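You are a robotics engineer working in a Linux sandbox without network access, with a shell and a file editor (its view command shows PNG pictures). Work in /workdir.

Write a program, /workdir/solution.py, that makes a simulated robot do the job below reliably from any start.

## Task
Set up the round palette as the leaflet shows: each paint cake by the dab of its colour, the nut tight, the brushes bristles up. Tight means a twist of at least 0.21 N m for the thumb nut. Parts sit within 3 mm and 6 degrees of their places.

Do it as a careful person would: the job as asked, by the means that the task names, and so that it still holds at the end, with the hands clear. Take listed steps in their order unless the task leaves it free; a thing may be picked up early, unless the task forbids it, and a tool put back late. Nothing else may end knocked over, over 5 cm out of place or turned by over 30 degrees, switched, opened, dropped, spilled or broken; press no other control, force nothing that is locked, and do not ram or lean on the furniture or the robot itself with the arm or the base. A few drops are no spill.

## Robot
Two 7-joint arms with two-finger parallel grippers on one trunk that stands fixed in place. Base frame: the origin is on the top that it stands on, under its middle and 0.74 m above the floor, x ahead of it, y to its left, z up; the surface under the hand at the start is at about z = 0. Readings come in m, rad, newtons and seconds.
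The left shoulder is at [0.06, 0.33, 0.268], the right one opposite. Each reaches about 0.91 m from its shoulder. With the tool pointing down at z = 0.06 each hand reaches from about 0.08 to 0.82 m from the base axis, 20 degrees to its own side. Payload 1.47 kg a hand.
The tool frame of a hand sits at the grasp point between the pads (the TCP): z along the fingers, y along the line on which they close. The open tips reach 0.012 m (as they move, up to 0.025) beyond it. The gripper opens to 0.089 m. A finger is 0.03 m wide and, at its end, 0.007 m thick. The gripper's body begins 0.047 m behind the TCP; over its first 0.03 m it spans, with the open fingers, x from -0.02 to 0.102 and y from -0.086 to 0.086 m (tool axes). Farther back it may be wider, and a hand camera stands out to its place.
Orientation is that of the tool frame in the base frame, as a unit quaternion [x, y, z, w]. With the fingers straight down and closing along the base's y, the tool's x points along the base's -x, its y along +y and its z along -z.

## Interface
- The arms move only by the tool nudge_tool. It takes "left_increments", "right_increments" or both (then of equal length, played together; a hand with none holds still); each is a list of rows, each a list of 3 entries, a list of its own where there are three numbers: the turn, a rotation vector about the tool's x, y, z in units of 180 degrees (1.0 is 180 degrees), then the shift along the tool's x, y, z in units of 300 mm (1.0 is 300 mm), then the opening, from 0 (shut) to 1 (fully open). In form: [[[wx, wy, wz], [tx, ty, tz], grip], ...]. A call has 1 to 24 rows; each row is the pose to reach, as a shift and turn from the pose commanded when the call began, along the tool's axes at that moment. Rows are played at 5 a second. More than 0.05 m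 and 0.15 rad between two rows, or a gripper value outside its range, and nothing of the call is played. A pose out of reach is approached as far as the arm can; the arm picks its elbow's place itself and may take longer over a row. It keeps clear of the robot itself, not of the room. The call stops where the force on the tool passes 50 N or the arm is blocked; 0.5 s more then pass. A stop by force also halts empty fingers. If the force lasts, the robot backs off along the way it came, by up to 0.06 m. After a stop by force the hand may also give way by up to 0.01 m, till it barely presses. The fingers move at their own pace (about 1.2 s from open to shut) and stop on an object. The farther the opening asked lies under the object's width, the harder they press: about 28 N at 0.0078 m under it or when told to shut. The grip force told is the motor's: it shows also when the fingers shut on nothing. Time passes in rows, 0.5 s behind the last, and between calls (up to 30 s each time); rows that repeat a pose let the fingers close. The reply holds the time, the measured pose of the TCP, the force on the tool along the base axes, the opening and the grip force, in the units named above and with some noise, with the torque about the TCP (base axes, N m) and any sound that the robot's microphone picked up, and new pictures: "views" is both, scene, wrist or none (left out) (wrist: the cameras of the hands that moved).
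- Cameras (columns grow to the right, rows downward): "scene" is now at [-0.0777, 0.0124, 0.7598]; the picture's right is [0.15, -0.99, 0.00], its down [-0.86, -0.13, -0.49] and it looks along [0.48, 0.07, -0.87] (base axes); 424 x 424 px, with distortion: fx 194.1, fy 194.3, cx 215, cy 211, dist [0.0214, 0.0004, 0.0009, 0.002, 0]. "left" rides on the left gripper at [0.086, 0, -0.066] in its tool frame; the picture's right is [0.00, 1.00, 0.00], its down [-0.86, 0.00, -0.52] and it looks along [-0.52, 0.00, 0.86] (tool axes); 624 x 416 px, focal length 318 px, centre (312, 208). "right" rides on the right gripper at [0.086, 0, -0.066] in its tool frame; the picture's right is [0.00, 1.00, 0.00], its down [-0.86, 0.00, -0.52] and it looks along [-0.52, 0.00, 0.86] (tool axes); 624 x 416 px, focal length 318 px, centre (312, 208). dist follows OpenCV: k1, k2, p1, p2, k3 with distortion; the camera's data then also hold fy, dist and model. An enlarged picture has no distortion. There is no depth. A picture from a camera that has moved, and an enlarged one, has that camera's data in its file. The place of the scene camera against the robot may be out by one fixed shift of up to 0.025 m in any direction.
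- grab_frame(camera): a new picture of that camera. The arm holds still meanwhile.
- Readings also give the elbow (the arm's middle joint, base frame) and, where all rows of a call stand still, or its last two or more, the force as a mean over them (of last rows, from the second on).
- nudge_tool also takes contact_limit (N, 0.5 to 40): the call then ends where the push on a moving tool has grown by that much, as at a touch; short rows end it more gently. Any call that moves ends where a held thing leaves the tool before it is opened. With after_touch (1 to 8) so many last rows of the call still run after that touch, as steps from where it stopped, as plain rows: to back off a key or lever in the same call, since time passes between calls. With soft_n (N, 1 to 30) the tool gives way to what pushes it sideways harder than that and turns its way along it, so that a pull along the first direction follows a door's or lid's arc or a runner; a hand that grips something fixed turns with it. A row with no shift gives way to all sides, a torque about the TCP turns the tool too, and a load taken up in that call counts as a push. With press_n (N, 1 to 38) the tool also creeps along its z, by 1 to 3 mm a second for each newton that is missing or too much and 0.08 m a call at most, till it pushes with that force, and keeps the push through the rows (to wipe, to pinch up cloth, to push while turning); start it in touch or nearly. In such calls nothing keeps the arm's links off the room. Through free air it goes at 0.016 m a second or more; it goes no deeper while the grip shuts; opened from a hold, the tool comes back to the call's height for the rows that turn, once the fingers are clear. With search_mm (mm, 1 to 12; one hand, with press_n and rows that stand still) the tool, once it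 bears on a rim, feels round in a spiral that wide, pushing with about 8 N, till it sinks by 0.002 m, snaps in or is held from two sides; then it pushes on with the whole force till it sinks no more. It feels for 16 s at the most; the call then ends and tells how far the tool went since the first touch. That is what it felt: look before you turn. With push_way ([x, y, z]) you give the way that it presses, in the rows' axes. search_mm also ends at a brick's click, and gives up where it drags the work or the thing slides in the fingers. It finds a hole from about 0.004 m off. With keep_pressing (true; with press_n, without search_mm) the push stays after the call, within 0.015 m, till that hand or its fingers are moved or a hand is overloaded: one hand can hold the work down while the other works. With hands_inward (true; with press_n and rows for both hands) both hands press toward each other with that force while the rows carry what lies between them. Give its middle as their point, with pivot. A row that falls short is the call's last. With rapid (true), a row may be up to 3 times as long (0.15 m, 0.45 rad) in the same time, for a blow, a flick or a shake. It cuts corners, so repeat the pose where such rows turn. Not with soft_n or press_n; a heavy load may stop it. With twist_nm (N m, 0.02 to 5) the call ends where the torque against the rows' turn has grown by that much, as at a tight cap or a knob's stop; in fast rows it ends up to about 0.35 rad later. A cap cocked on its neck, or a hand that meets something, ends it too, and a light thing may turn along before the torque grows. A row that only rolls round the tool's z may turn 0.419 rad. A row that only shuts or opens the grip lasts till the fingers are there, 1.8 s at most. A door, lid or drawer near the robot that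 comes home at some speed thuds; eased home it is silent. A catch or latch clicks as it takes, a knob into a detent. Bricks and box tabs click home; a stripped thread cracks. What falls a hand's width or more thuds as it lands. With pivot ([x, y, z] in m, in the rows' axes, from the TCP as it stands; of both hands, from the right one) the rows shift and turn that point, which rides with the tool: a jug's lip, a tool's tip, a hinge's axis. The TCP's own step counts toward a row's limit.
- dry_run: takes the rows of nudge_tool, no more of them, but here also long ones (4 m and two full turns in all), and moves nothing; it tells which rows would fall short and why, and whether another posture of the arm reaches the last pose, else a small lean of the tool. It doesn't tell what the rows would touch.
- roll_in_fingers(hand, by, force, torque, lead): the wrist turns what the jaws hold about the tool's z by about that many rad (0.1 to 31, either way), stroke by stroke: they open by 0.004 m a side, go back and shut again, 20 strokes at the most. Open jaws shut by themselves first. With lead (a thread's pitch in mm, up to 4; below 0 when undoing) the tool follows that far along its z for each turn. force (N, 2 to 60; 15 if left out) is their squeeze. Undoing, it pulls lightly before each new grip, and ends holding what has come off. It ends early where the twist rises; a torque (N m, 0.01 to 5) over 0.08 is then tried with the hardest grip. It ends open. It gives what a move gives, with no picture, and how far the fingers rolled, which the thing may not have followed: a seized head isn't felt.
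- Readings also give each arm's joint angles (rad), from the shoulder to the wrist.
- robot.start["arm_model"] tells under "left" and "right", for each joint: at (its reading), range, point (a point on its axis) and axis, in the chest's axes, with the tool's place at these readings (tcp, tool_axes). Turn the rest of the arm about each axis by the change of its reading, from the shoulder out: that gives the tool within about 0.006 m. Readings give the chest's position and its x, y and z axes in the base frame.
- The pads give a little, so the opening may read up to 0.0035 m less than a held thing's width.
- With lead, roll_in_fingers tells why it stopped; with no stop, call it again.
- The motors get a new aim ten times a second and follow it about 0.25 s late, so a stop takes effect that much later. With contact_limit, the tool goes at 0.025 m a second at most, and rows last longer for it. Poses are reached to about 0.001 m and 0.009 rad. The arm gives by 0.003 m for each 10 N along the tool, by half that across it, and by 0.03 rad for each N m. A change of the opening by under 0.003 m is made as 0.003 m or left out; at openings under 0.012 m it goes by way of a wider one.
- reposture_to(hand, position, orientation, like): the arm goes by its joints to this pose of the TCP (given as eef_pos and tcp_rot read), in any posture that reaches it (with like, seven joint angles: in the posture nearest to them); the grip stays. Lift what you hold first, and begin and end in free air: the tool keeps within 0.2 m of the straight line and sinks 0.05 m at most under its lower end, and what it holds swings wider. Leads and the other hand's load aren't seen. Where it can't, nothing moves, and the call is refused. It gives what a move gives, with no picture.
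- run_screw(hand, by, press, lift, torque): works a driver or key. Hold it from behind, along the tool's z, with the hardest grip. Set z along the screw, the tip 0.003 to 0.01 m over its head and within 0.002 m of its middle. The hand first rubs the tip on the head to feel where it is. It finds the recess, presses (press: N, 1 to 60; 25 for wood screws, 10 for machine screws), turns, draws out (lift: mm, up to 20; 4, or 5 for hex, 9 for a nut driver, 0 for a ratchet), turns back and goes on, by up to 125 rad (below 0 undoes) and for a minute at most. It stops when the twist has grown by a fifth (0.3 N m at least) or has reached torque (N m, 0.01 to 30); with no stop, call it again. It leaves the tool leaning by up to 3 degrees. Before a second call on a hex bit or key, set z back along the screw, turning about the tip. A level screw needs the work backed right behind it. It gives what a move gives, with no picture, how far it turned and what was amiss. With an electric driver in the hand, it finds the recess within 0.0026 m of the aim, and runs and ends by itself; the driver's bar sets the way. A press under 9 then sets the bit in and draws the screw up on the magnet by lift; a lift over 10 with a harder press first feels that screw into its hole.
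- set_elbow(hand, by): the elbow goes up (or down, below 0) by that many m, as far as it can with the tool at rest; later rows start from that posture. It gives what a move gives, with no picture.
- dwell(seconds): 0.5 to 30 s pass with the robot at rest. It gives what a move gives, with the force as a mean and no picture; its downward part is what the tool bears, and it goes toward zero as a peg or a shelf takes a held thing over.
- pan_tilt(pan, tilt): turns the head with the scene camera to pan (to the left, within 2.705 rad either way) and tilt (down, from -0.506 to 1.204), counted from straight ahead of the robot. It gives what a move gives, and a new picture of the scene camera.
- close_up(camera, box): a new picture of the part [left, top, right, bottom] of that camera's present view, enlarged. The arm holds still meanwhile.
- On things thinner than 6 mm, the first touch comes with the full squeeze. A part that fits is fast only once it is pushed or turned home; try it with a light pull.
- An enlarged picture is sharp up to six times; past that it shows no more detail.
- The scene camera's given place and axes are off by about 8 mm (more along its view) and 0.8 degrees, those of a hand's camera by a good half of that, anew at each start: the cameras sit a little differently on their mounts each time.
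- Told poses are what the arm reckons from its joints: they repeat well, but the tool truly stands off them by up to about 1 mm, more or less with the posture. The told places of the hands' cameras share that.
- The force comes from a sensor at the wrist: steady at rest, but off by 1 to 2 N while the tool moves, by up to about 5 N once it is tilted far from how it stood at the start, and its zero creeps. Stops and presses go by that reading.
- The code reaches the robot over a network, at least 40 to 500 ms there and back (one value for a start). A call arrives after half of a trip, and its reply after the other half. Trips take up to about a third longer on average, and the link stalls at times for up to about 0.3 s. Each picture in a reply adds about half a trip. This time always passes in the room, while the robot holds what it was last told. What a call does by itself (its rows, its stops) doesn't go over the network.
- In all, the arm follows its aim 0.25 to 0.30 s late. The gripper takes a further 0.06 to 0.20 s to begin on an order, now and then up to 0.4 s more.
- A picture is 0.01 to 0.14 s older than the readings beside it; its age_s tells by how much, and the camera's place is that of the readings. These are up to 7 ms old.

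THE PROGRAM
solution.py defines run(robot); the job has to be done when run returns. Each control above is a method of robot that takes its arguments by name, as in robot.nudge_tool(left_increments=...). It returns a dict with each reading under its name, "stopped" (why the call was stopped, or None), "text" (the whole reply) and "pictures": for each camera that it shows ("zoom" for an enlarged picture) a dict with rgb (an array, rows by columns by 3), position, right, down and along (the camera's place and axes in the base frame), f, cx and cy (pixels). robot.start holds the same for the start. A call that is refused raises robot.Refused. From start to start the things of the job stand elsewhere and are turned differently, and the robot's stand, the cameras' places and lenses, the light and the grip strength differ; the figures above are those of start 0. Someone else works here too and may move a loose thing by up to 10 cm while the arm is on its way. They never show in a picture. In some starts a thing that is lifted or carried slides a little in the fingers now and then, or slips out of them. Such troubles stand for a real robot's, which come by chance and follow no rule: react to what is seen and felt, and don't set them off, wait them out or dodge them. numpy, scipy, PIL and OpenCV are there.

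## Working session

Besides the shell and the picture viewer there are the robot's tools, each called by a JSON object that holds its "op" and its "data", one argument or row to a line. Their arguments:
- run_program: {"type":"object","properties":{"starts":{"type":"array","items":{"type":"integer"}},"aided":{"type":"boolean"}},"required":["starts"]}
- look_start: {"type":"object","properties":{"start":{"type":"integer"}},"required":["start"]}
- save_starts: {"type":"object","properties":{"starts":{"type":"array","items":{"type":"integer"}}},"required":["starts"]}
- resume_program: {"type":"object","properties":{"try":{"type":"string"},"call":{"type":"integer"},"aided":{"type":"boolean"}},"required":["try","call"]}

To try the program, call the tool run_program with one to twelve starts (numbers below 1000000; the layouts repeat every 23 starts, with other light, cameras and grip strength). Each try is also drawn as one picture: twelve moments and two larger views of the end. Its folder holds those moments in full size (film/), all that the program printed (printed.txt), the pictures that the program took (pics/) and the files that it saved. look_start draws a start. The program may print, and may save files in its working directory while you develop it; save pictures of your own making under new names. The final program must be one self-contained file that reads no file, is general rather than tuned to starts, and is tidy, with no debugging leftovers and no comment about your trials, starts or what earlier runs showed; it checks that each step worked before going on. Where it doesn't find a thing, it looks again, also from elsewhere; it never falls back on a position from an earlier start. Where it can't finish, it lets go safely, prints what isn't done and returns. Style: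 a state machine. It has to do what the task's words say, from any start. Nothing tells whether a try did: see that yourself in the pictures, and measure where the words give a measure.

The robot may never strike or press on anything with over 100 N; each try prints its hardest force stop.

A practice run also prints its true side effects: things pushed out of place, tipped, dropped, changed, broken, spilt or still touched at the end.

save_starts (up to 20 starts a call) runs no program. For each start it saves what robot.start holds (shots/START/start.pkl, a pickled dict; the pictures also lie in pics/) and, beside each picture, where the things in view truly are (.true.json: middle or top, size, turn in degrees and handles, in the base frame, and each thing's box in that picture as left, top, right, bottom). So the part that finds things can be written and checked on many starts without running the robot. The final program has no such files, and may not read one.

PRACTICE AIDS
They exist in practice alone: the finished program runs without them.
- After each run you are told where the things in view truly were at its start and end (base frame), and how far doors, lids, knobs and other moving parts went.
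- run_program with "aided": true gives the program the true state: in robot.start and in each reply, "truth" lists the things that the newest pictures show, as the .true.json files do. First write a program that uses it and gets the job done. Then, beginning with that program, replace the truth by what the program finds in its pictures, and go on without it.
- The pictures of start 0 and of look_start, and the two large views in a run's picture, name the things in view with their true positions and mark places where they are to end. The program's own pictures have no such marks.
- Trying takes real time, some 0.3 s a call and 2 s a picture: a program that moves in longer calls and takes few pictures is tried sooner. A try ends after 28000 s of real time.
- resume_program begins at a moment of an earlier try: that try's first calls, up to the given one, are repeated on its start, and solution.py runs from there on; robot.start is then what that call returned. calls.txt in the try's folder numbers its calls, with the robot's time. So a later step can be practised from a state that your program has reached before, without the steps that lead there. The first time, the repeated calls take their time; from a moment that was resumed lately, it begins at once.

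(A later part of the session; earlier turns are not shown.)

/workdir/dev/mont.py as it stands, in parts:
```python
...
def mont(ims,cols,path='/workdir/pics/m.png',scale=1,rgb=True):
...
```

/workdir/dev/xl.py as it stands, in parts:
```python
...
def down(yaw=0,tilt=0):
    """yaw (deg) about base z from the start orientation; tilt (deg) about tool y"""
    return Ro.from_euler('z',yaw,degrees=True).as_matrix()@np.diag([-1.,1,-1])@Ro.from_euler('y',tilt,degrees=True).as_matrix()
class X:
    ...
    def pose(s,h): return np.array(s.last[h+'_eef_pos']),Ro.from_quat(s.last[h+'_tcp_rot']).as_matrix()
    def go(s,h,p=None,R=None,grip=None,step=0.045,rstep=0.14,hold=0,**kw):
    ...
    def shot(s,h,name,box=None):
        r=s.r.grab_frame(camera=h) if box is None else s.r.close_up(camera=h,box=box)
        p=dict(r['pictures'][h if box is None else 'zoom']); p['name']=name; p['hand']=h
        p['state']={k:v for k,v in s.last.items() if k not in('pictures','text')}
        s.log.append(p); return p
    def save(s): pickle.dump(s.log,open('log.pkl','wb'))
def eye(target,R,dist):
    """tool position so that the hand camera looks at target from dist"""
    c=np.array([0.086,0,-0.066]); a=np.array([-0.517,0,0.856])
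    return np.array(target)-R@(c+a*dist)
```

View /workdir/pics/m.png

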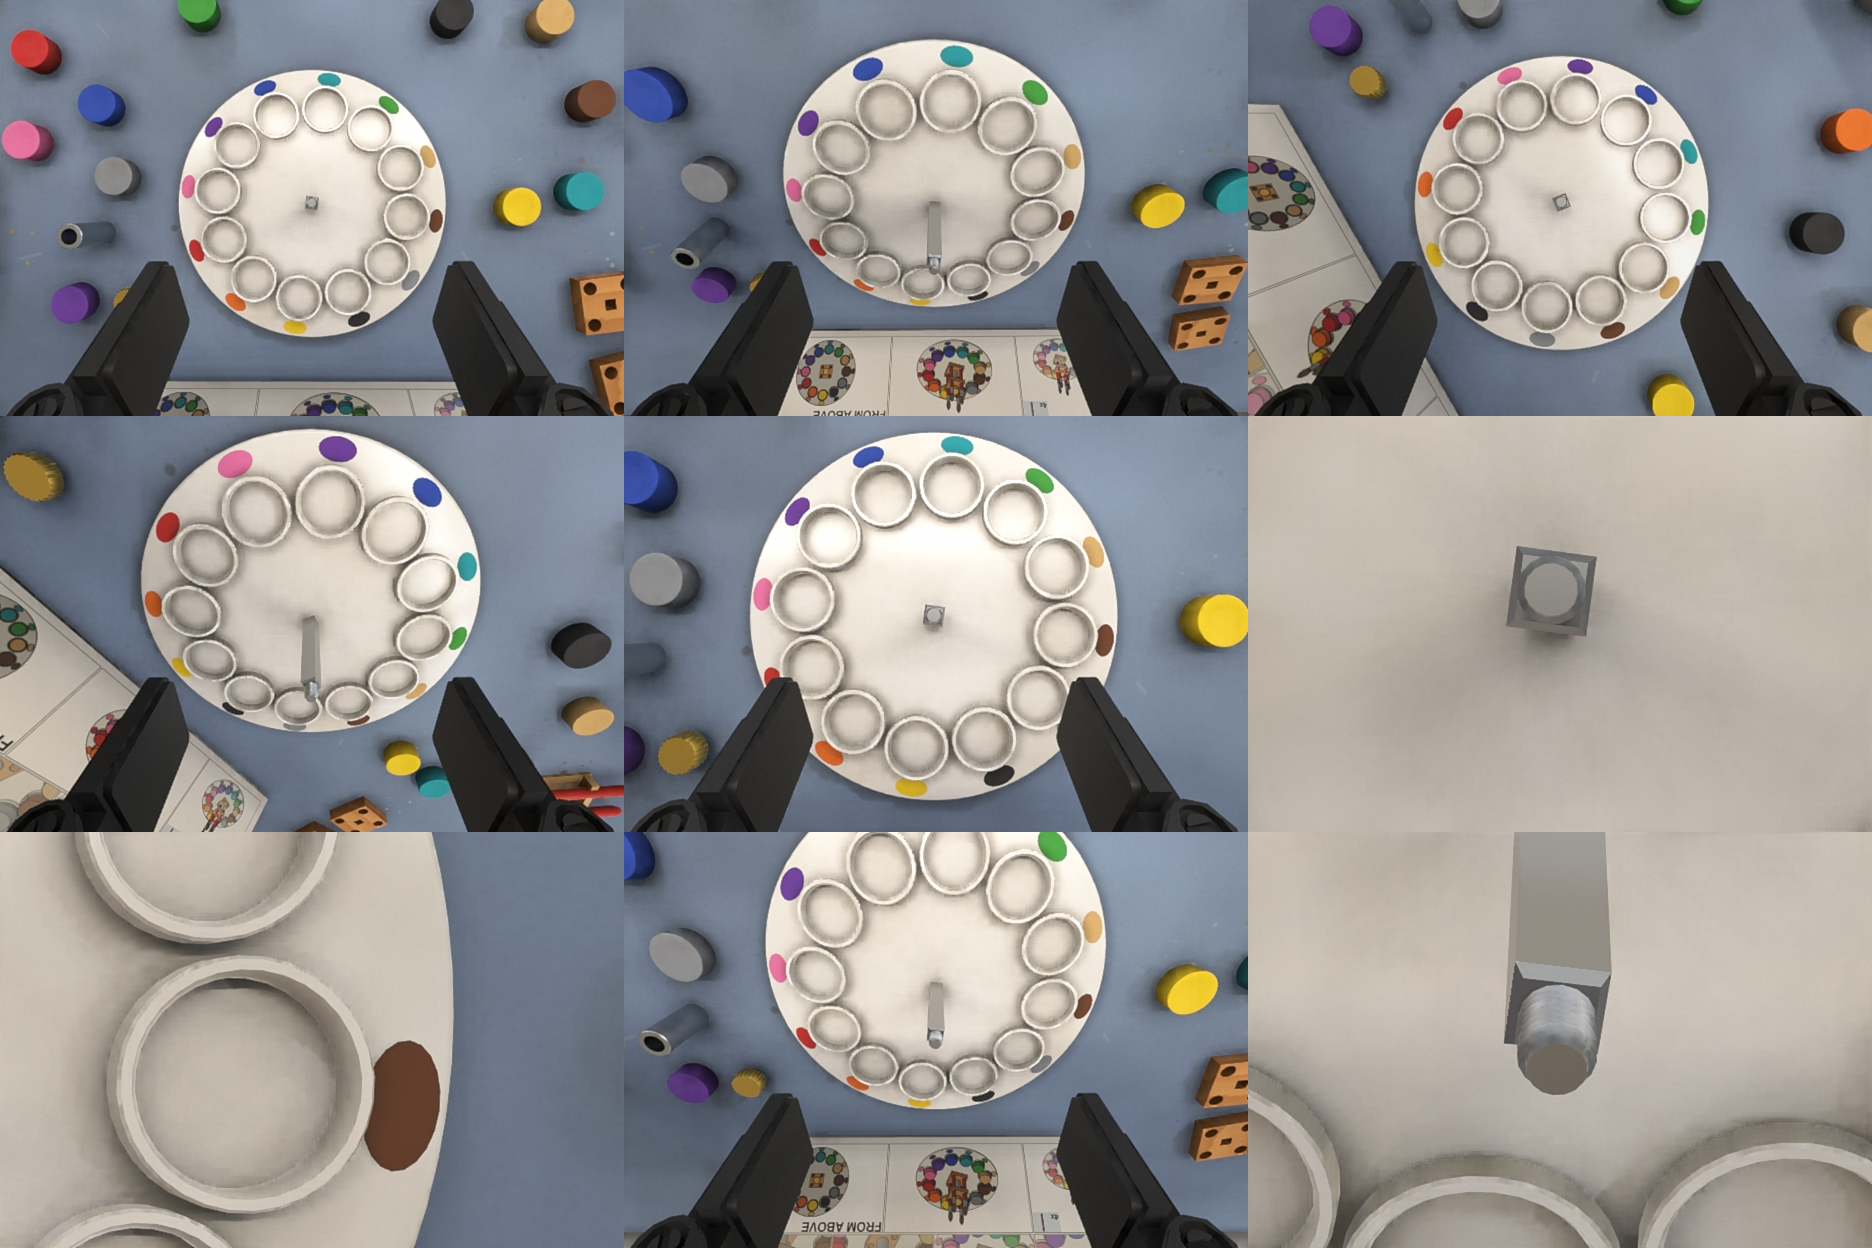

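View /workdir/pics/m2.png

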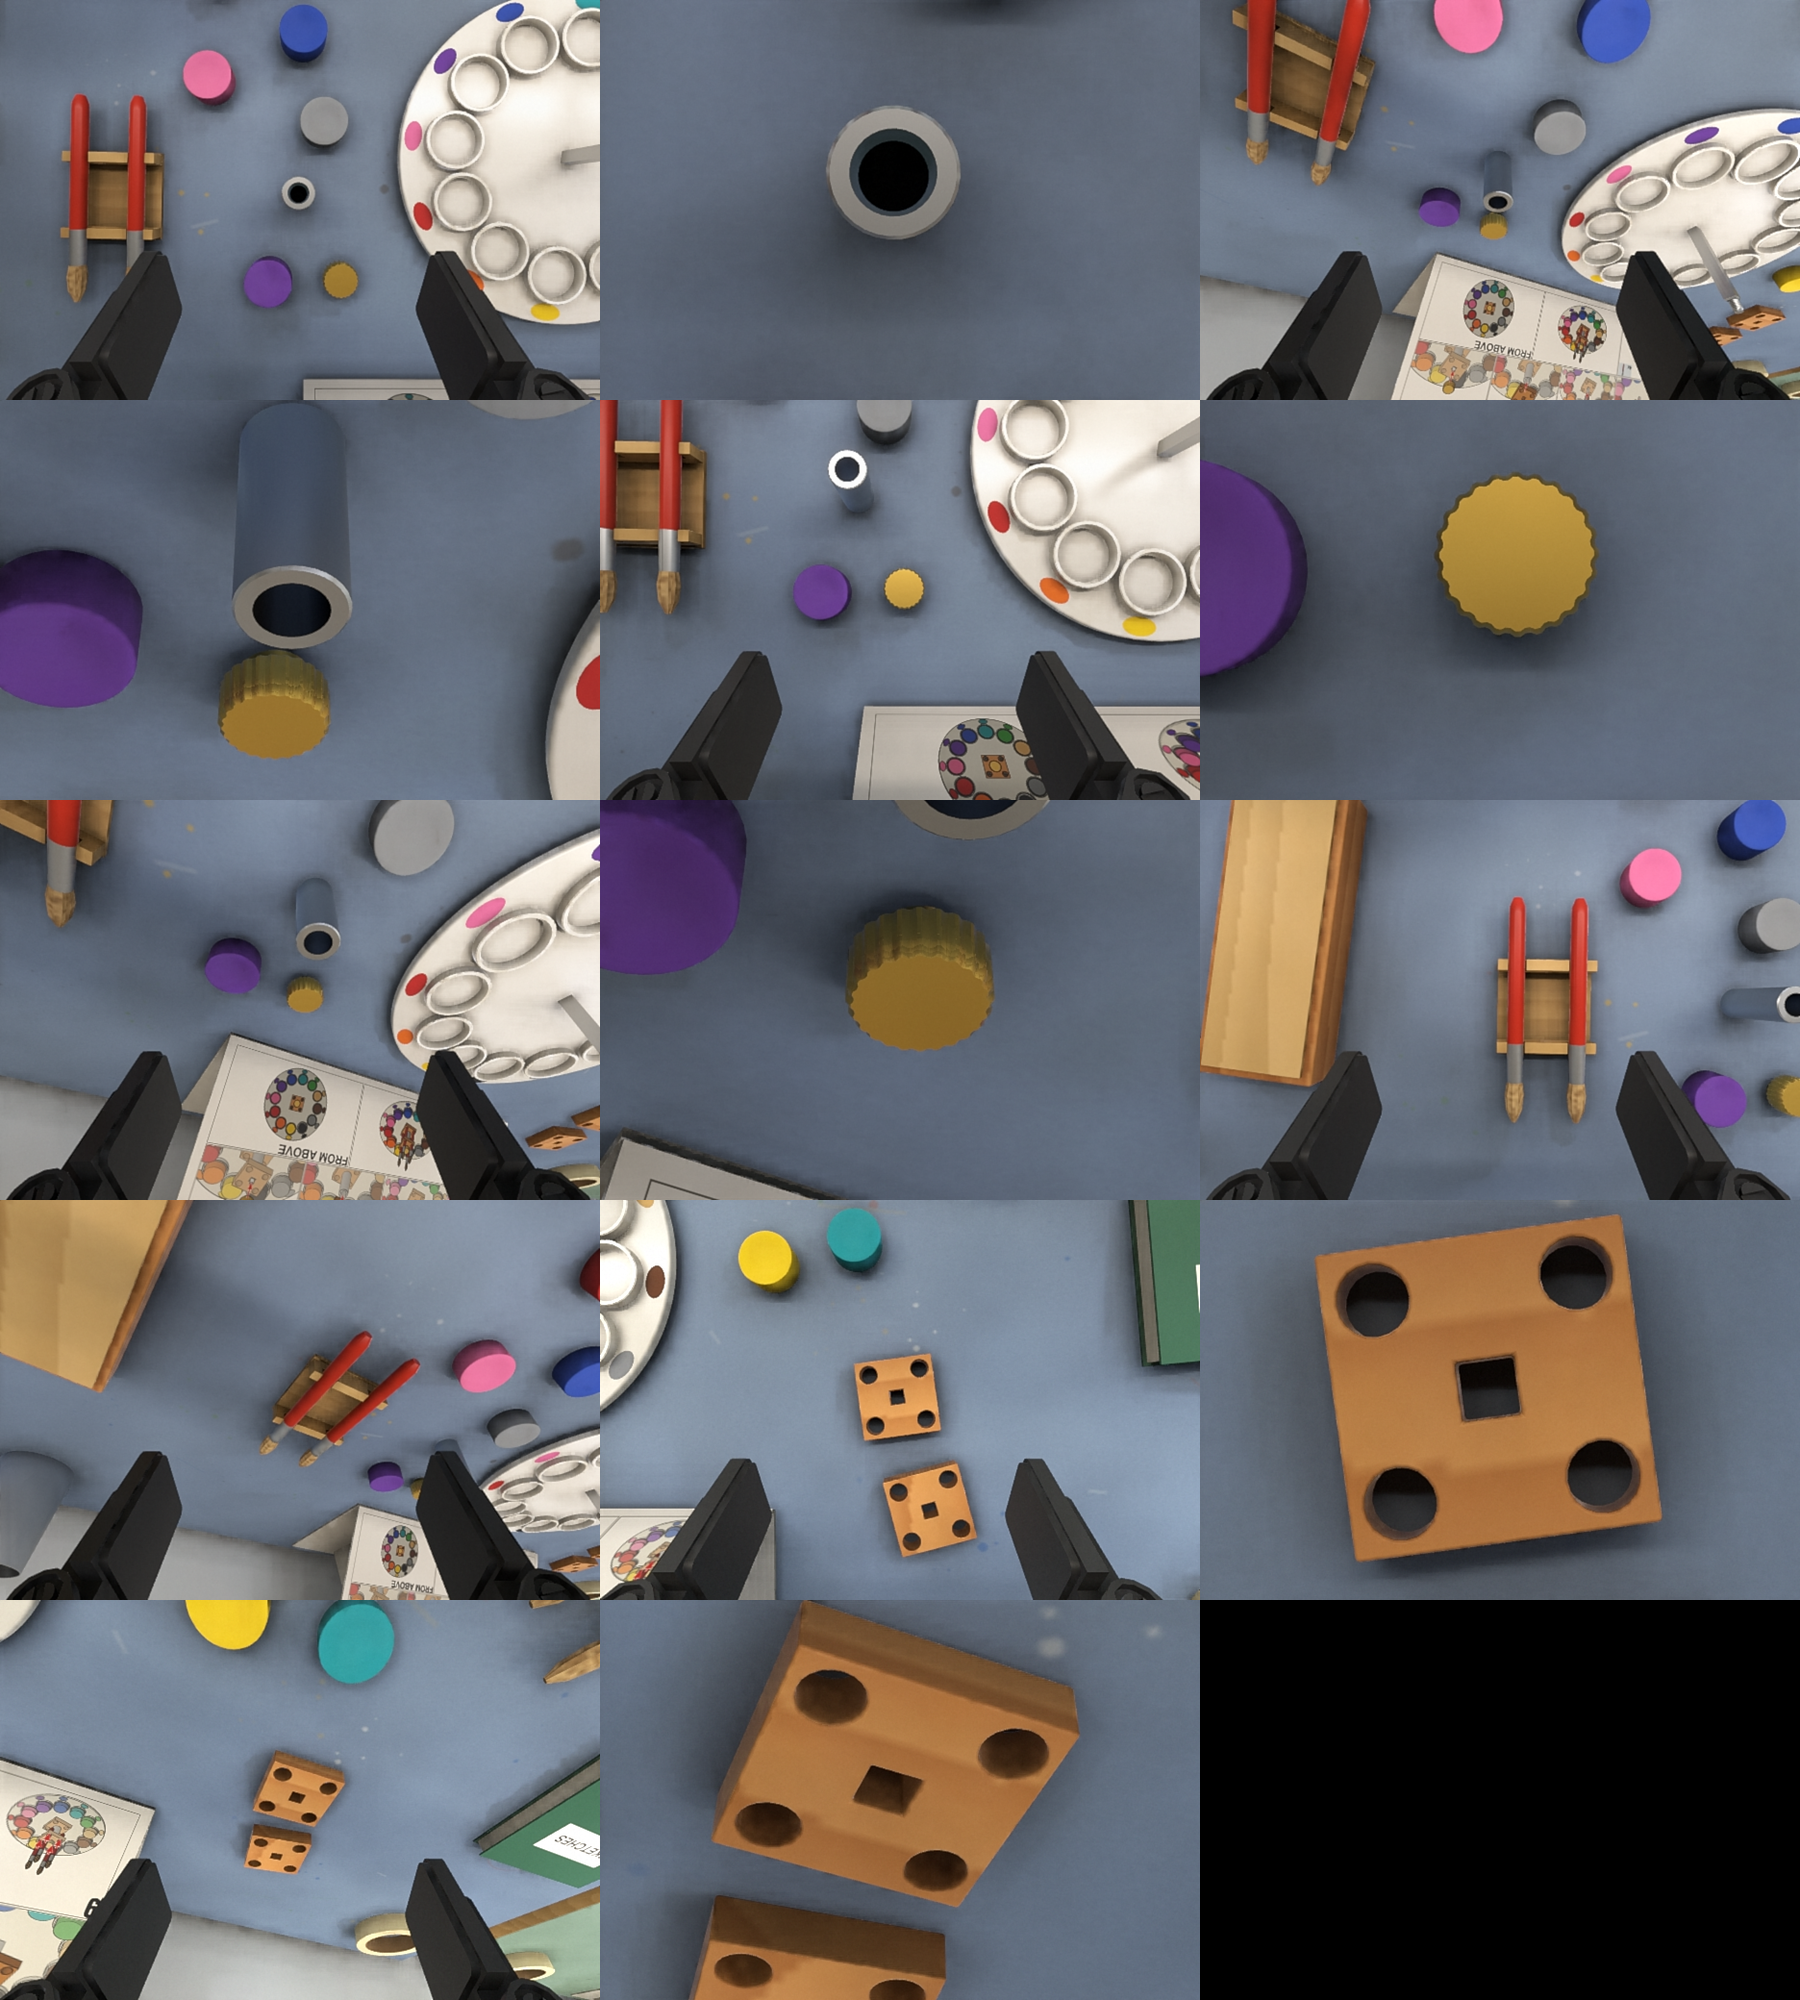

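```bash
cd /workdir; cat > dev/geo.py <<'E'
import numpy as np,cv2
from scipy.spatial.transform import Rotation as Ro
from scipy.optimize import least_squares
from scipy.ndimage import map_coordinates
np.set_printoptions(precision=4,suppress=True,linewidth=200)
class Cam:
    def __init__(s,p,corr=np.zeros(6)):
        s.pic=p; R=np.c_[p['right'],p['down'],p['along']]; u,_,v=np.linalg.svd(R); R=u@v
        s.p=np.array(p['position'])+R@corr[:3]; s.R=R@Ro.from_rotvec(corr[3:]).as_matrix(); s.f=p['f']; s.c=np.array([p['cx'],p['cy']]); s.rgb=p['rgb']
    def proj(s,P):
        q=(np.asarray(P)-s.p)@s.R; return q[...,:2]/q[...,2:]*s.f+s.c-0.5
    def ray(s,uv):
        uv=np.asarray(uv,float); return np.concatenate([(uv+0.5-s.c)/s.f,np.ones(uv.shape[:-1]+(1,))],-1)@s.R.T
    def hit(s,uv,z):
        d=s.ray(uv); return s.p+d*((z-s.p[2])/d[...,2:])
    def ortho(s,c,z,half,res):
        g=np.arange(-half,half+res/2,res); X,Y=np.meshgrid(c[0]+g,c[1]-g)
        uv=s.proj(np.dstack([X,Y,np.full_like(X,z)])).astype(np.float32)
        return cv2.remap(s.rgb,uv[...,0],uv[...,1],cv2.INTER_CUBIC)
def edges(cam,P,N,reach,n=21):
    """strongest colour edge along 3D direction N through P, returns pixel, normal, strength"""
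    t=np.linspace(-1,1,n)
    uv=cam.proj(P[:,None]+N[:,None]*t[None,:,None]*reach)
    im=cam.rgb.astype(np.float32)
    v=np.stack([map_coordinates(im[...,k],[uv[...,1],uv[...,0]],order=1) for k in range(3)],-1)
    g=np.linalg.norm(v[:,2:]-v[:,:-2],axis=-1)
    k=np.clip(g.argmax(1),1,n-4); i=np.arange(len(P))
    w=np.maximum(g-0.5*g.max(1,keepdims=True),0)*(abs(np.arange(n-2)[None]-k[:,None])<=4)
    kk=(w*np.arange(n-2)).sum(1)/np.maximum(w.sum(1),1e-6)
    tt=(kk+1)/(n-1)*2-1
    return cam.proj(P+N*tt[:,None]*reach),g.max(1)
E
cat > /tmp/b.py <<'E'
import sys;sys.path.insert(0,'dev')
from geo import *; from mont import *; import pickle
L=pickle.load(open('runs/004_start0/log.pkl','rb'))
V=[l for l in L if l['name'] in('dish','post')]
# params: corr6, x,y,yaw, zd, Rout, rd, a, b
x=np.r_[np.zeros(6),0.388,0.033,np.radians(-8),0.006,0.136,0.1255,0.0112,0.0065]
def model(x):
    cx,cy,yaw,zd,Ro_,rd,a,b=x[6:]
    P=[];N=[]
    for k in range(12):
        th=yaw+k*np.pi/6; er=np.array([np.cos(th),np.sin(th),0]); et=np.array([-er[1],er[0],0])
        for ph in np.linspace(-1.9,1.9,14):
            P.append([cx,cy,zd]+er*(rd+b*np.cos(ph))+et*a*np.sin(ph)); n=er*np.cos(ph)/b+et*np.sin(ph)/a; N.append(n/np.linalg.norm(n))
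    return np.array(P),np.array(N)
for it,reach in enumerate([.006,.004,.003,.002,.002,.002,.002]):
    P,N=model(x); obs=[]
    for v in V:
        c=Cam(v,x[:6]); uv,g=edges(c,P,N,reach)
        ok=(g>8)&(uv[:,1]>3)&(uv[:,1]<412)&~((uv[:,1]>255)&(abs(uv[:,0]-312)>115))
        obs.append((uv,ok))
    def res(x):
        P,N=model(x); r=[]
        for v,(uv,ok) in zip(V,obs):
            c=Cam(v,x[:6]); r.append((((c.hit(uv,x[9])-P)*N).sum(1)*1000)[ok])
        return np.concatenate(r+[[(x[10]-0.136)*100]])
    s=least_squares(res,x,loss='soft_l1',f_scale=0.3,x_scale=0.001); x=s.x
    print(x[:3]*1000,np.degrees(x[3:6]),x[6:8],np.degrees(x[8]),x[9:]*1000,np.median(abs(s.fun)))
P,N=model(x)
for v,(uv,ok) in zip(V,obs):
    c=Cam(v,x[:6]); r=(((c.hit(uv,x[9])-P)*N).sum(1)*1000)[ok]; print(np.linalg.lstsq(N[ok,:2],r,rcond=None)[0],np.median(abs(r)))
np.save('dev/corr0.npy',x)
E
python3 /tmp/b.py
```

```text
[ 0.15    3.9128 14.9886] [ 0.5057 -0.0269 -0.1679] [0.3881 0.0331] -7.688751796663767 [  7.3775 136.     120.8163   9.3901   7.49  ] 1.7177575604021529
[1.4161 4.295  5.3584] [-0.0306 -0.2488  0.3049] [0.3887 0.0335] -8.201689265944756 [ 11.9143 136.     125.0805  11.0561   7.0181] 0.4895297183361532
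[1.3108 4.2132 1.9163] [-0.1807 -0.2146  0.339 ] [0.3887 0.0335] -8.22617358863421 [ 13.34   136.     125.7865  11.654    7.5696] 0.3343006840967653
[1.3512 4.0054 1.8452] [-0.2257 -0.2233  0.3754] [0.3886 0.0336] -8.257614880740528 [ 13.3757 136.     125.822   11.7081   7.4655] 0.31096580289764003
[1.3787 4.0224 1.7481] [-0.2271 -0.2264  0.3715] [0.3886 0.0336] -8.254232853788018 [ 13.4019 136.     125.8483  11.7131   7.4556] 0.30434247580348806
[1.3798 4.0268 1.6828] [-0.2258 -0.2266  0.3718] [0.3886 0.0336] -8.254630522931015 [ 13.3895 136.     125.8856  11.7167   7.4496] 0.3044773827862928
[1.3834 4.0257 1.6734] [-0.2259 -0.2273  0.3719] [0.3886 0.0336] -8.25506550734111 [ 13.3881 136.     125.8903  11.7173   7.4491] 0.3043207891603322
[-0.0713  0.0195] 0.27872308194421624
[-0.0416  0.1184] 0.22185020098138863
[0.0202 0.1492] 0.2537240577201361
[0.2448 0.2377] 0.2428965669508724
[ 0.02   -0.5221] 0.47912318788298824
[-0.0265  0.0002] 0.395076447343356
[ 0.1245 -0.3547] 0.3776276749823433
[-0.0471 -0.1095] 0.30995865487721336
```

```bash
cd /workdir; cat > /tmp/c.py <<'E'
import sys;sys.path.insert(0,'dev')
from geo import *; from mont import *; import pickle
L=pickle.load(open('runs/004_start0/log.pkl','rb'))
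x=np.load('dev/corr0.npy')
V=[l for l in L if l['name'] in('dish','post')]
ims=[]
for v in [V[0],V[1],V[3],V[6]]:
    c=Cam(v,x[:6]); o=c.ortho(x[6:8],x[9],0.15,0.00035)
    def px(P): return np.round((np.c_[P[:,0]-x[6]+0.15,-(P[:,1]-x[7])+0.15])/0.00035*16).astype(np.int32)
    ph=np.linspace(0,6.283,60)
    for k in range(12):
        th=x[8]+k*np.pi/6; er=np.array([np.cos(th),np.sin(th)]); et=np.array([-er[1],er[0]])
        P=x[6:8]+er*(x[11]+x[13]*np.cos(ph))[:,None]+et*(x[12]*np.sin(ph))[:,None]
        cv2.polylines(o,[px(P)],True,(0,0,0),1,cv2.LINE_AA,4)
    cv2.polylines(o,[px(x[6:8]+0.136*np.c_[np.cos(ph),np.sin(ph)])],True,(255,0,0),1,cv2.LINE_AA,4)
    ims.append(o)
mont(ims,2)
E
python3 /tmp/c.py
```

```text
(no output)
```

View /workdir/pics/m.png

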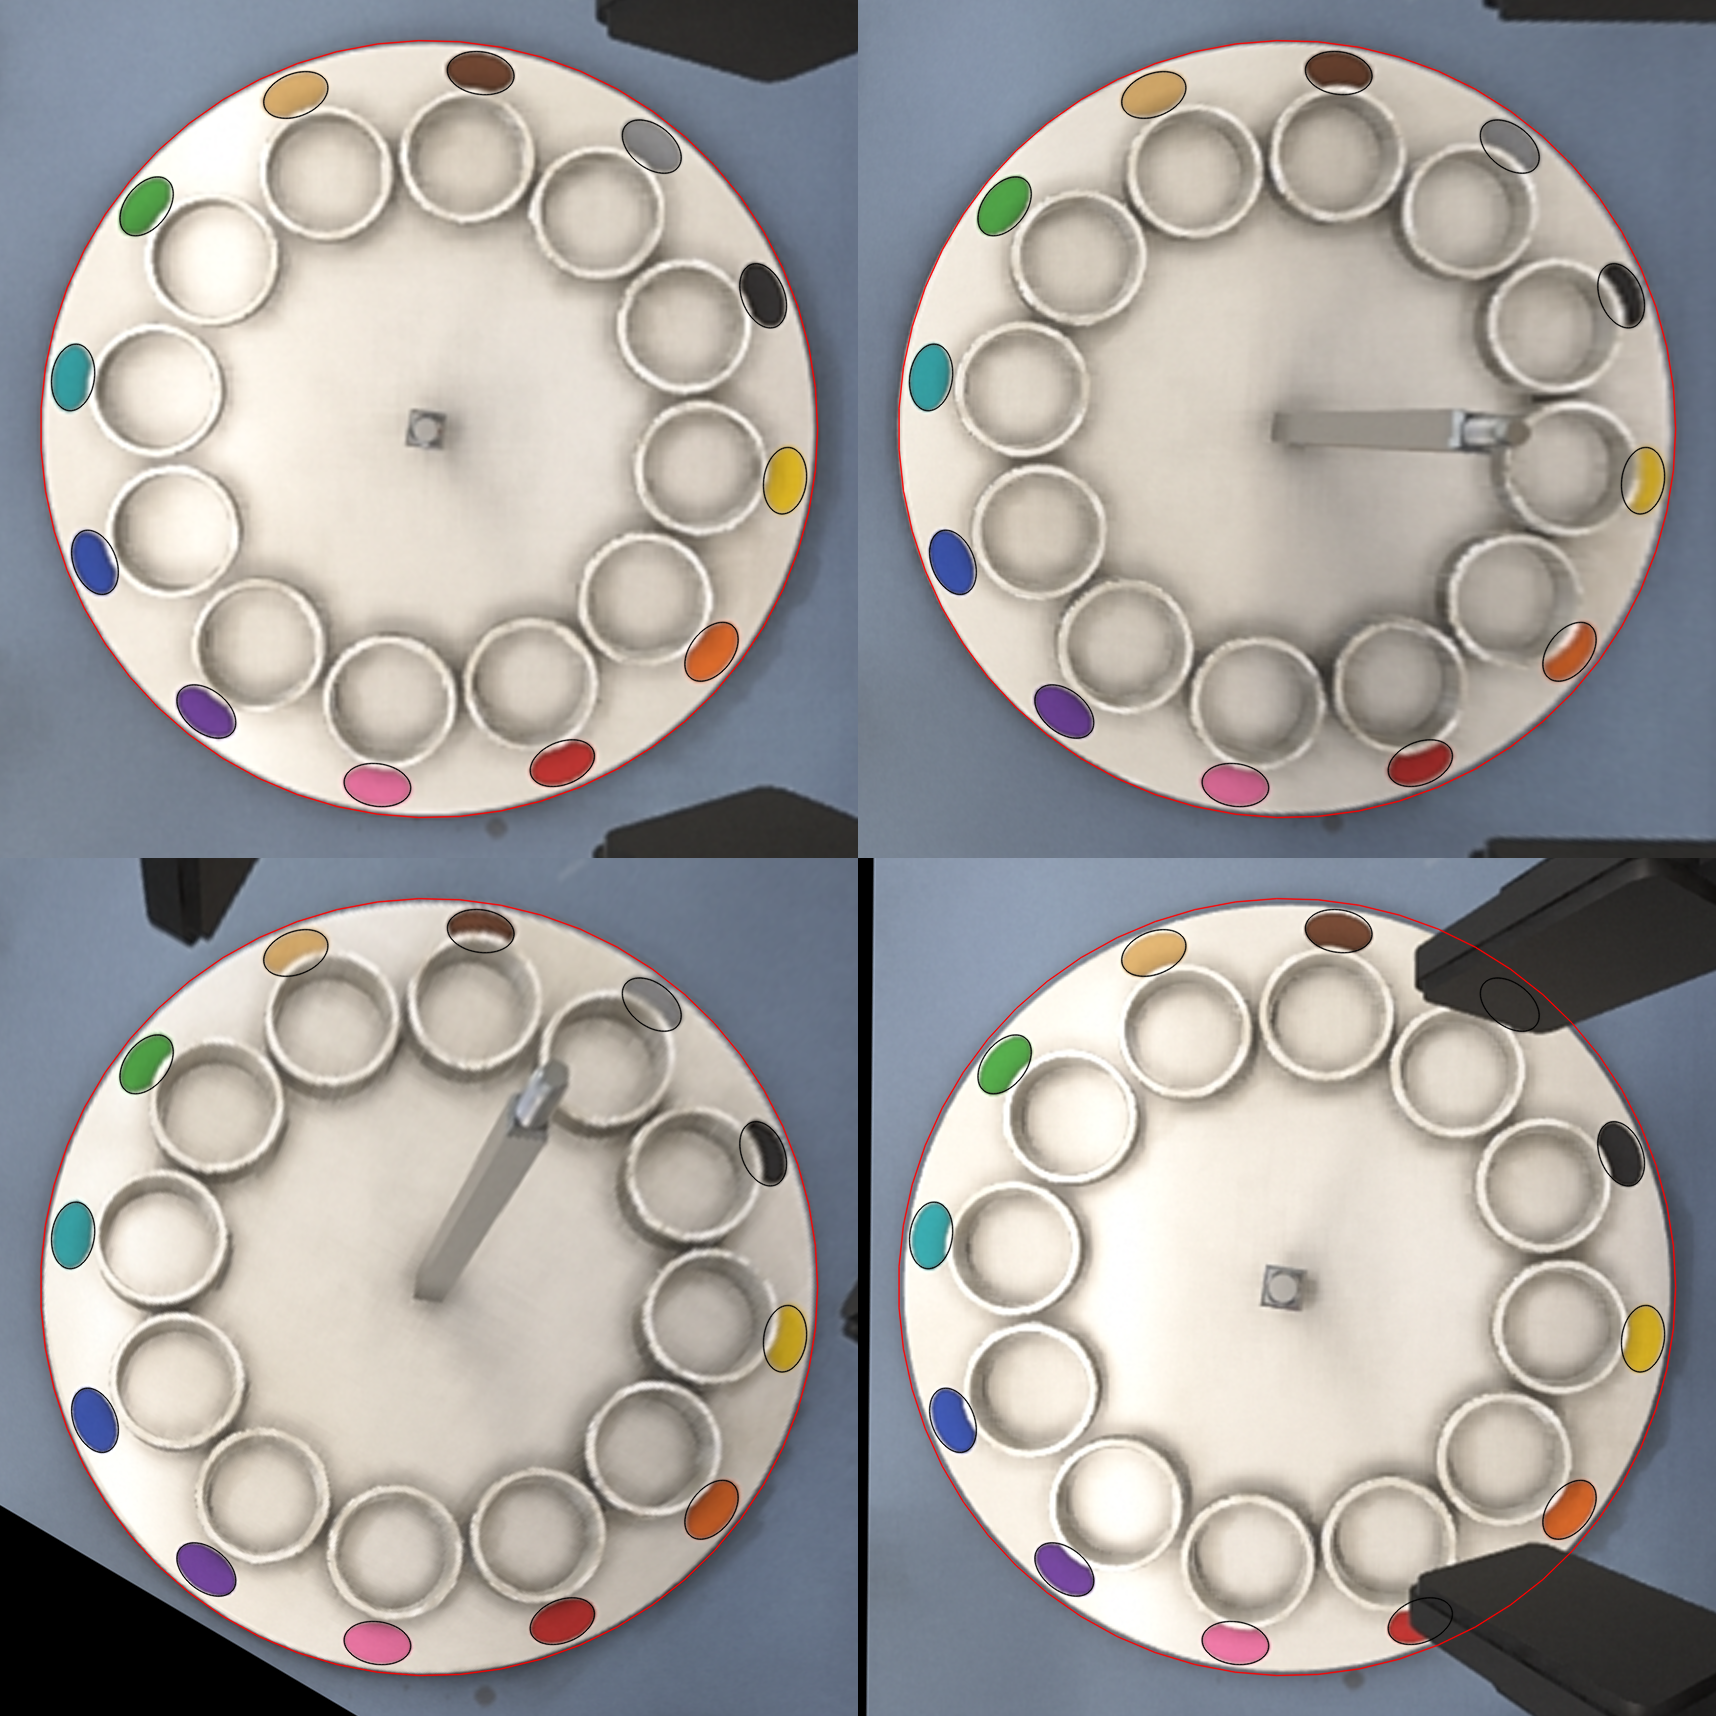

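```bash
cd /workdir; cat > /tmp/d.py <<'E'
import sys;sys.path.insert(0,'dev')
from geo import *; from mont import *; import pickle
L=pickle.load(open('runs/004_start0/log.pkl','rb'))
x=np.load('dev/corr0.npy')
def C(i): return Cam(L[i],x[:6] if L[i]['hand']=='right' else np.zeros(6))
def tri(obs):
    A=np.zeros((3,3));b=np.zeros(3)
    for c,uv in obs:
        d=c.ray(uv); d/=np.linalg.norm(d); M=np.eye(3)-np.outer(d,d); A+=M; b+=M@c.p
    return np.linalg.solve(A,b)
def grid(o,half,res,step=0.005):
    o=o.copy(); n=int(half/step)
    for k in range(-n,n+1):
        q=int(round((half+k*step)/res))
        for j in range(-n,n+1):
            w=int(round((half+j*step)/res)); cv2.circle(o,(q,w),1 if (k or j) else 3,(0,255,0),-1)
    return o
th=x[8]+3*np.pi/6
wc=x[6:8]+0.0965*np.array([np.cos(th),np.sin(th)])
ims=[grid(C(8).ortho(wc,0.021,0.03,0.0001),0.03,0.0001),grid(C(7).ortho(x[6:8],0.088,0.012,0.00004),0.012,0.00004,0.001),
 grid(C(12).ortho([0.418,-0.185],0.05,0.015,0.00005),0.015,0.00005,0.001),grid(C(16).ortho([0.489,-0.152],0.016,0.015,0.00005),0.015,0.00005,0.001)]
mont(ims,2)
# circle fits
def circ(c,ctr,z,r,reach):
    p=np.r_[ctr,r]
    for it in range(4):
        a=np.linspace(0,6.283,90,endpoint=False); N=np.c_[np.cos(a),np.sin(a),0*a]; P=np.r_[p[:2],z]+N*p[2]
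        uv,g=edges(c,P,N,reach,31); H=c.hit(uv,z)[:,:2]
        s=least_squares(lambda p:(np.linalg.norm(H-p[:2],axis=1)-p[2])*1000,p,loss='cauchy',f_scale=0.1,x_scale=1e-3); p=s.x
    return p,np.median(abs(s.fun))
print('sleeve',circ(C(12),[0.418,-0.185],0.05,0.0113,0.001),circ(C(12),[0.418,-0.185],0.05,0.0075,0.001))
print('sleeve2',circ(C(14),[0.418,-0.185],0.05,0.0113,0.001),circ(C(14),[0.418,-0.185],0.05,0.0075,0.001))
for z in (0.012,0.014,0.016,0.018,0.02):
    print('nut',z,circ(C(16),C(16).hit([329,161],z)[:2],z,0.013,0.001),circ(C(18),C(18).hit([333,205],z)[:2],z,0.013,0.001))
print('stud top',tri([(C(7),[304,175]),(C(10),[309,237])]))
print('sq corner a',tri([(C(7),[269,130]),(C(10),[266,130])]),tri([(C(7),[348,141]),(C(10),[363,139])]),tri([(C(7),[258,209]),(C(10),[257,211])]))
print('inner corner',tri([(C(7),[275,139]),(C(10),[273,146])]),tri([(C(7),[338,147]),(C(10),[352,154])]))
c=C(22)
k=1872/1820
co=np.array([[1331,1271],[1638,1228],[1680,1535],[1372,1579]])*k-[1248,1248]
P=c.hit(co,0.014); print('plate side',np.linalg.norm(P-np.roll(P,1,0),axis=1)); ctr=P.mean(0)
for uv in np.array([[1389,1314],[1594,1287],[1621,1492],[1416,1519]])*k-[1248,1248]:
    p,_=circ(c,c.hit(uv,0.014)[:2],0.014,0.0066,0.0008); print(p[2],np.linalg.norm(p[:2]-ctr[:2]))
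P=c.hit(np.array([[1472,1376],[1533,1368],[1540,1430],[1479,1438]])*k-[1248,1248],0.014); print('sq',np.linalg.norm(P-np.roll(P,1,0),axis=1))
E
python3 /tmp/d.py
```

```text
sleeve (array([ 0.4185, -0.1843,  0.0112]), np.float64(0.13058708978031572)) (array([ 0.4185, -0.1846,  0.0075]), np.float64(0.012898304072605105))
sleeve2 (array([ 0.4185, -0.185 ,  0.0115]), np.float64(0.03830204819643603)) (array([ 0.419 , -0.1847,  0.0075]), np.float64(0.01835159940385446))
nut 0.012 (array([ 0.4871, -0.1505,  0.0134]), np.float64(0.19442873939863692)) (array([ 0.494 , -0.1473,  0.0135]), np.float64(0.1953584708533386))
nut 0.014 (array([ 0.4871, -0.1506,  0.0133]), np.float64(0.19608361457826295)) (array([ 0.4918, -0.1478,  0.013 ]), np.float64(0.42042795406528954))
nut 0.016 (array([ 0.4872, -0.1506,  0.0132]), np.float64(0.19397406227195882)) (array([ 0.4907, -0.1494,  0.0134]), np.float64(0.21333009904798106))
nut 0.018 (array([ 0.4873, -0.1508,  0.0131]), np.float64(0.21528356780496552)) (array([ 0.4889, -0.1505,  0.0133]), np.float64(0.2321677837204038))
nut 0.02 (array([ 0.4873, -0.1507,  0.0129]), np.float64(0.20152124960744894)) (array([ 0.4861, -0.1525,  0.0141]), np.float64(0.31911236657966147))
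stud top [0.3889 0.0335 0.1002]
sq corner a [0.3831 0.0292 0.0887] [0.3845 0.0391 0.0883] [0.3928 0.0279 0.0887]
inner corner [0.3843 0.03   0.09  ] [0.3853 0.0378 0.09  ]
plate side [0.0558 0.0556 0.0556 0.0559]
0.006683122803485667 0.026573656730178554
0.006643018520634588 0.026339222396652436
0.006629268661530787 0.026335456535490652
0.006653825613495792 0.026550939821125892
sq [0.0112 0.011  0.0112 0.011 ]
```

View /workdir/pics/m.png

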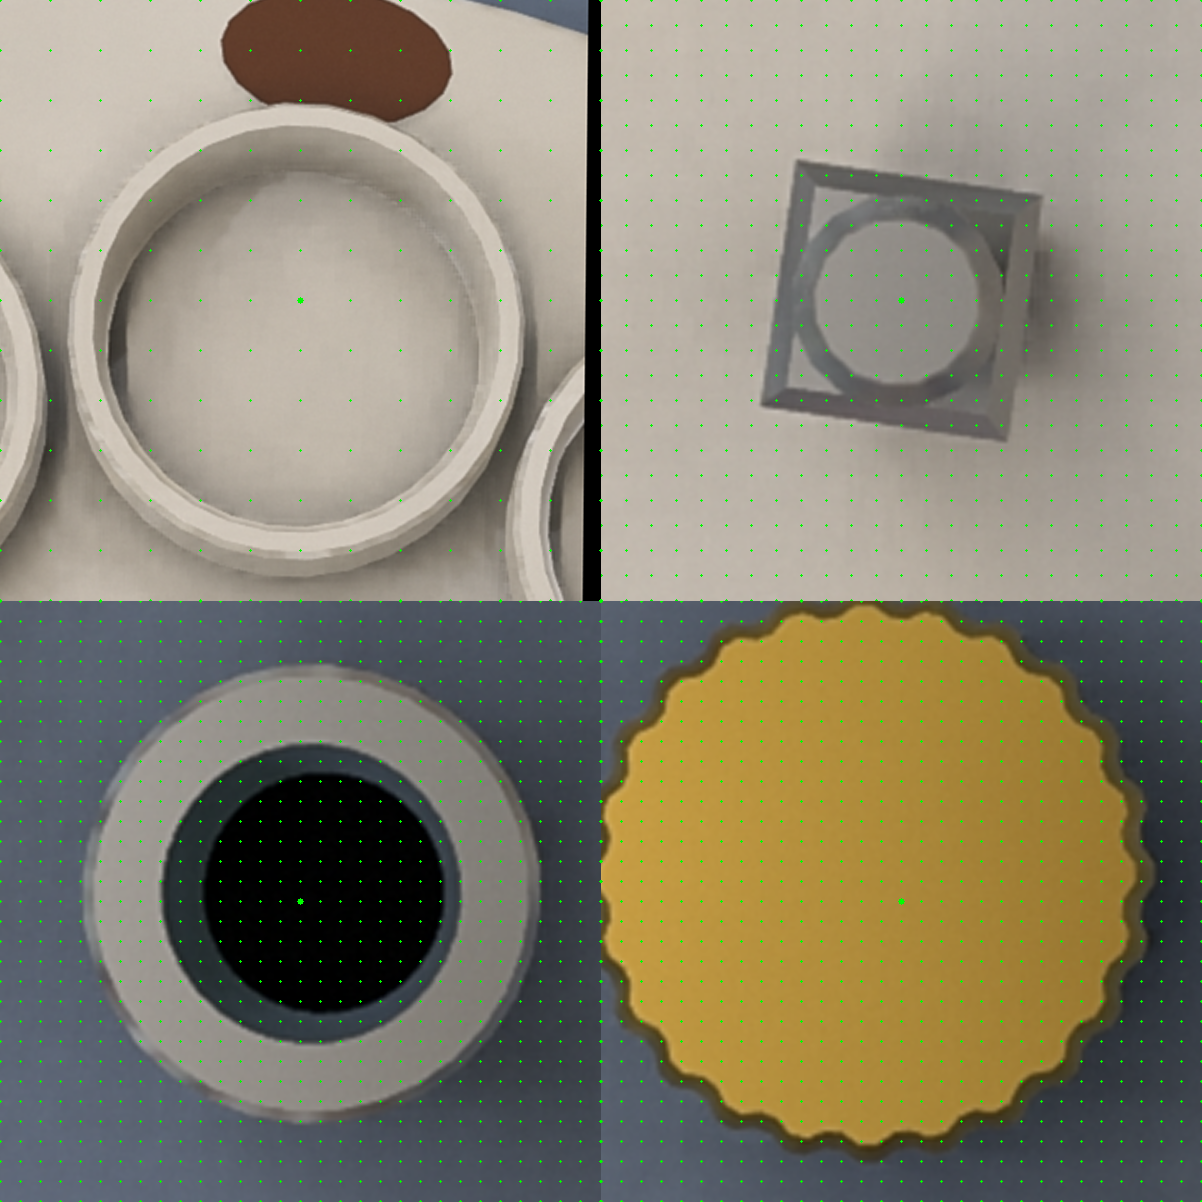

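```bash
cd /workdir; cat >> dev/xl.py <<'E'
class Kin:
    def __init__(s,start,h):
        m=start['arm_model'][h]; s.q0=np.array(m['at']); s.lim=np.array(m['range']); c=np.array(start['chest position'])
        s.pt=np.array(m['point'])+c; s.ax=np.array(m['axis']); s.ax/=np.linalg.norm(s.ax,axis=1)[:,None]
        s.tcp=np.array(m['tcp'])+c; s.R=np.array(m['tool_axes']).T
    def fk(s,q):
        R=np.eye(3);t=np.zeros(3);P=[];A=[]
        for i in range(7):
            P.append(R@s.pt[i]+t);A.append(R@s.ax[i])
            r=Ro.from_rotvec(s.ax[i]*(q[i]-s.q0[i])).as_matrix()
            t=t+R@(s.pt[i]-r@s.pt[i]);R=R@r
        return R@s.tcp+t,R@s.R,np.array(P),np.array(A)
    def ik(s,p,R,seed):
        q=np.array(seed,float)
        for it in range(200):
            t,r,P,A=s.fk(q); e=np.r_[p-t,0.3*Ro.from_matrix(R@r.T).as_rotvec()]
            J=np.vstack([np.cross(A,t-P).T,0.3*A.T]); Jp=J.T@np.linalg.inv(J@J.T+1e-4*np.eye(6))
            g=np.zeros(7); g[2]=-q[2]*0.2*(it<150)
            dq=Jp@e+(np.eye(7)-Jp@J)@g; dq*=min(1,0.3/np.abs(dq).max()); q=np.clip(q+dq,s.lim[:,0]+.03,s.lim[:,1]-.03)
        return q,np.linalg.norm(e)
def repo(x,h,p,R):
    k=Kin(x.r.start,h); sg=-1 if h=='left' else 1; p=np.array(p,float)
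    az=np.arctan2(p[1]+sg*0.33,p[0]-0.06)
    sol=[k.ik(p,R,[sg*az,-0.2,0,1.3,0,1.3,q7]) for q7 in(-2,0,2)]
    q,e=min(sol,key=lambda s:s[1]*100+abs(s[0][2])+abs(s[0][4]))
    t0=x.last['time_s'];q0=np.array(x.last[h+'_joint angles'])
    try: x.last=x.r.reposture_to(hand=h,position=p.tolist(),orientation=Ro.from_matrix(R).as_quat().tolist(),like=q.tolist())
    except x.r.Refused as ex: print('REFUSED',ex); return
    p1,R1=x.pose(h)
    print('repo',h,'dt %.1f'%(x.last['time_s']-t0),'dq %.2f'%abs(q-q0).max(),q,'e %.4f'%e,x.last[h+'_joint angles'],(p1-p)*1000,'%.4f'%Ro.from_matrix(R1.T@R).magnitude(),x.last['stopped'],'fk',(k.fk(x.last[h+'_joint angles'])[0]-p1)*1000)
def lookR(a,xhint=(0,0,1)):
    """tool orientation whose camera looks along a, upright"""
    a=np.array(a,float);a/=np.linalg.norm(a); r=np.cross(a,xhint);r/=np.linalg.norm(r); d=np.cross(a,r)
    return np.c_[r,d,a]@np.array([[0,1,0],[-0.856,0,-0.517],[-0.517,0,0.856]])
E
cat > solution.py <<'E'
import sys; sys.path.insert(0,'/workdir/dev')
from xl import *
def run(robot):
    x=X(robot)
    repo(x,'left',[0.35,0.45,0.35],down(180))
    print(x.last['text'])
    repo(x,'right',[0.25,-0.1,0.25],down(180))
    for d in ([0,0,0],[0.0003,0,0],[0,0,0],[0.0005,0,0],[0,0.0005,0],[0,0,0.0005],[-0.001,0,0]):
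        x.go('right',np.array([0.25,-0.1,0.25])+d,down(180))
    x.shot('right','a')
    # fingertip heights
    repo(x,'right',[0.36,-0.04,0.2],down(180))
    repo(x,'right',[0.2,0.0,0.15],down(-90))
    for g in (1,0.7,0.43,0.25,0.0):
        x.go('right',[0.2,0.01,0.035],down(-90),grip=g); x.go('right',hold=3)
        x.go('right',[0.2,0.01,0.0],down(-90),contact_limit=3,step=0.004)
        x.last=robot.dwell(seconds=0.5); print('  dwell',x.last['right_eef_pos'],x.last['right_wrist_force'])
        x.go('right',[0.2,0.01,0.035],down(-90))
        x.shot('right','fing')
    x.go('right',[0.2,0.01,0.2],down(-90))
    repo(x,'right',[0.3,-0.15,0.3],down(180))
    # gripper from the other hand
    R=lookR([0,-1,-0.25]); repo(x,'left',eye([0.3,-0.15,0.38],R,0.42),R)
    for yaw,g in ((180,1),(-90,1),(-90,0.43),(-90,0.1)):
        x.go('right',[0.3,-0.15,0.3],down(yaw),grip=g); x.go('right',hold=3); x.shot('left','grip')
    repo(x,'right',[0.3,-0.45,0.3],down(180))
    R=lookR([-0.5,-1,-0.5]); repo(x,'left',eye([0,0,0.2],R,0.5),R); x.shot('left','mast')
    R=lookR([-1,-0.3,-0.5]); repo(x,'left',eye([0,0,0.2],R,0.5),R); x.shot('left','mast')
    R=lookR([0.2,-1,-0.6]); repo(x,'left',eye([0.6,0.1,0.12],R,0.55),R); x.shot('left','leaf')
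    R=lookR([1,-0.3,-0.6]); repo(x,'left',eye([0.6,0.1,0.12],R,0.55),R); x.shot('left','leaf')
    x.save()
E
```

```text
(no output)
```

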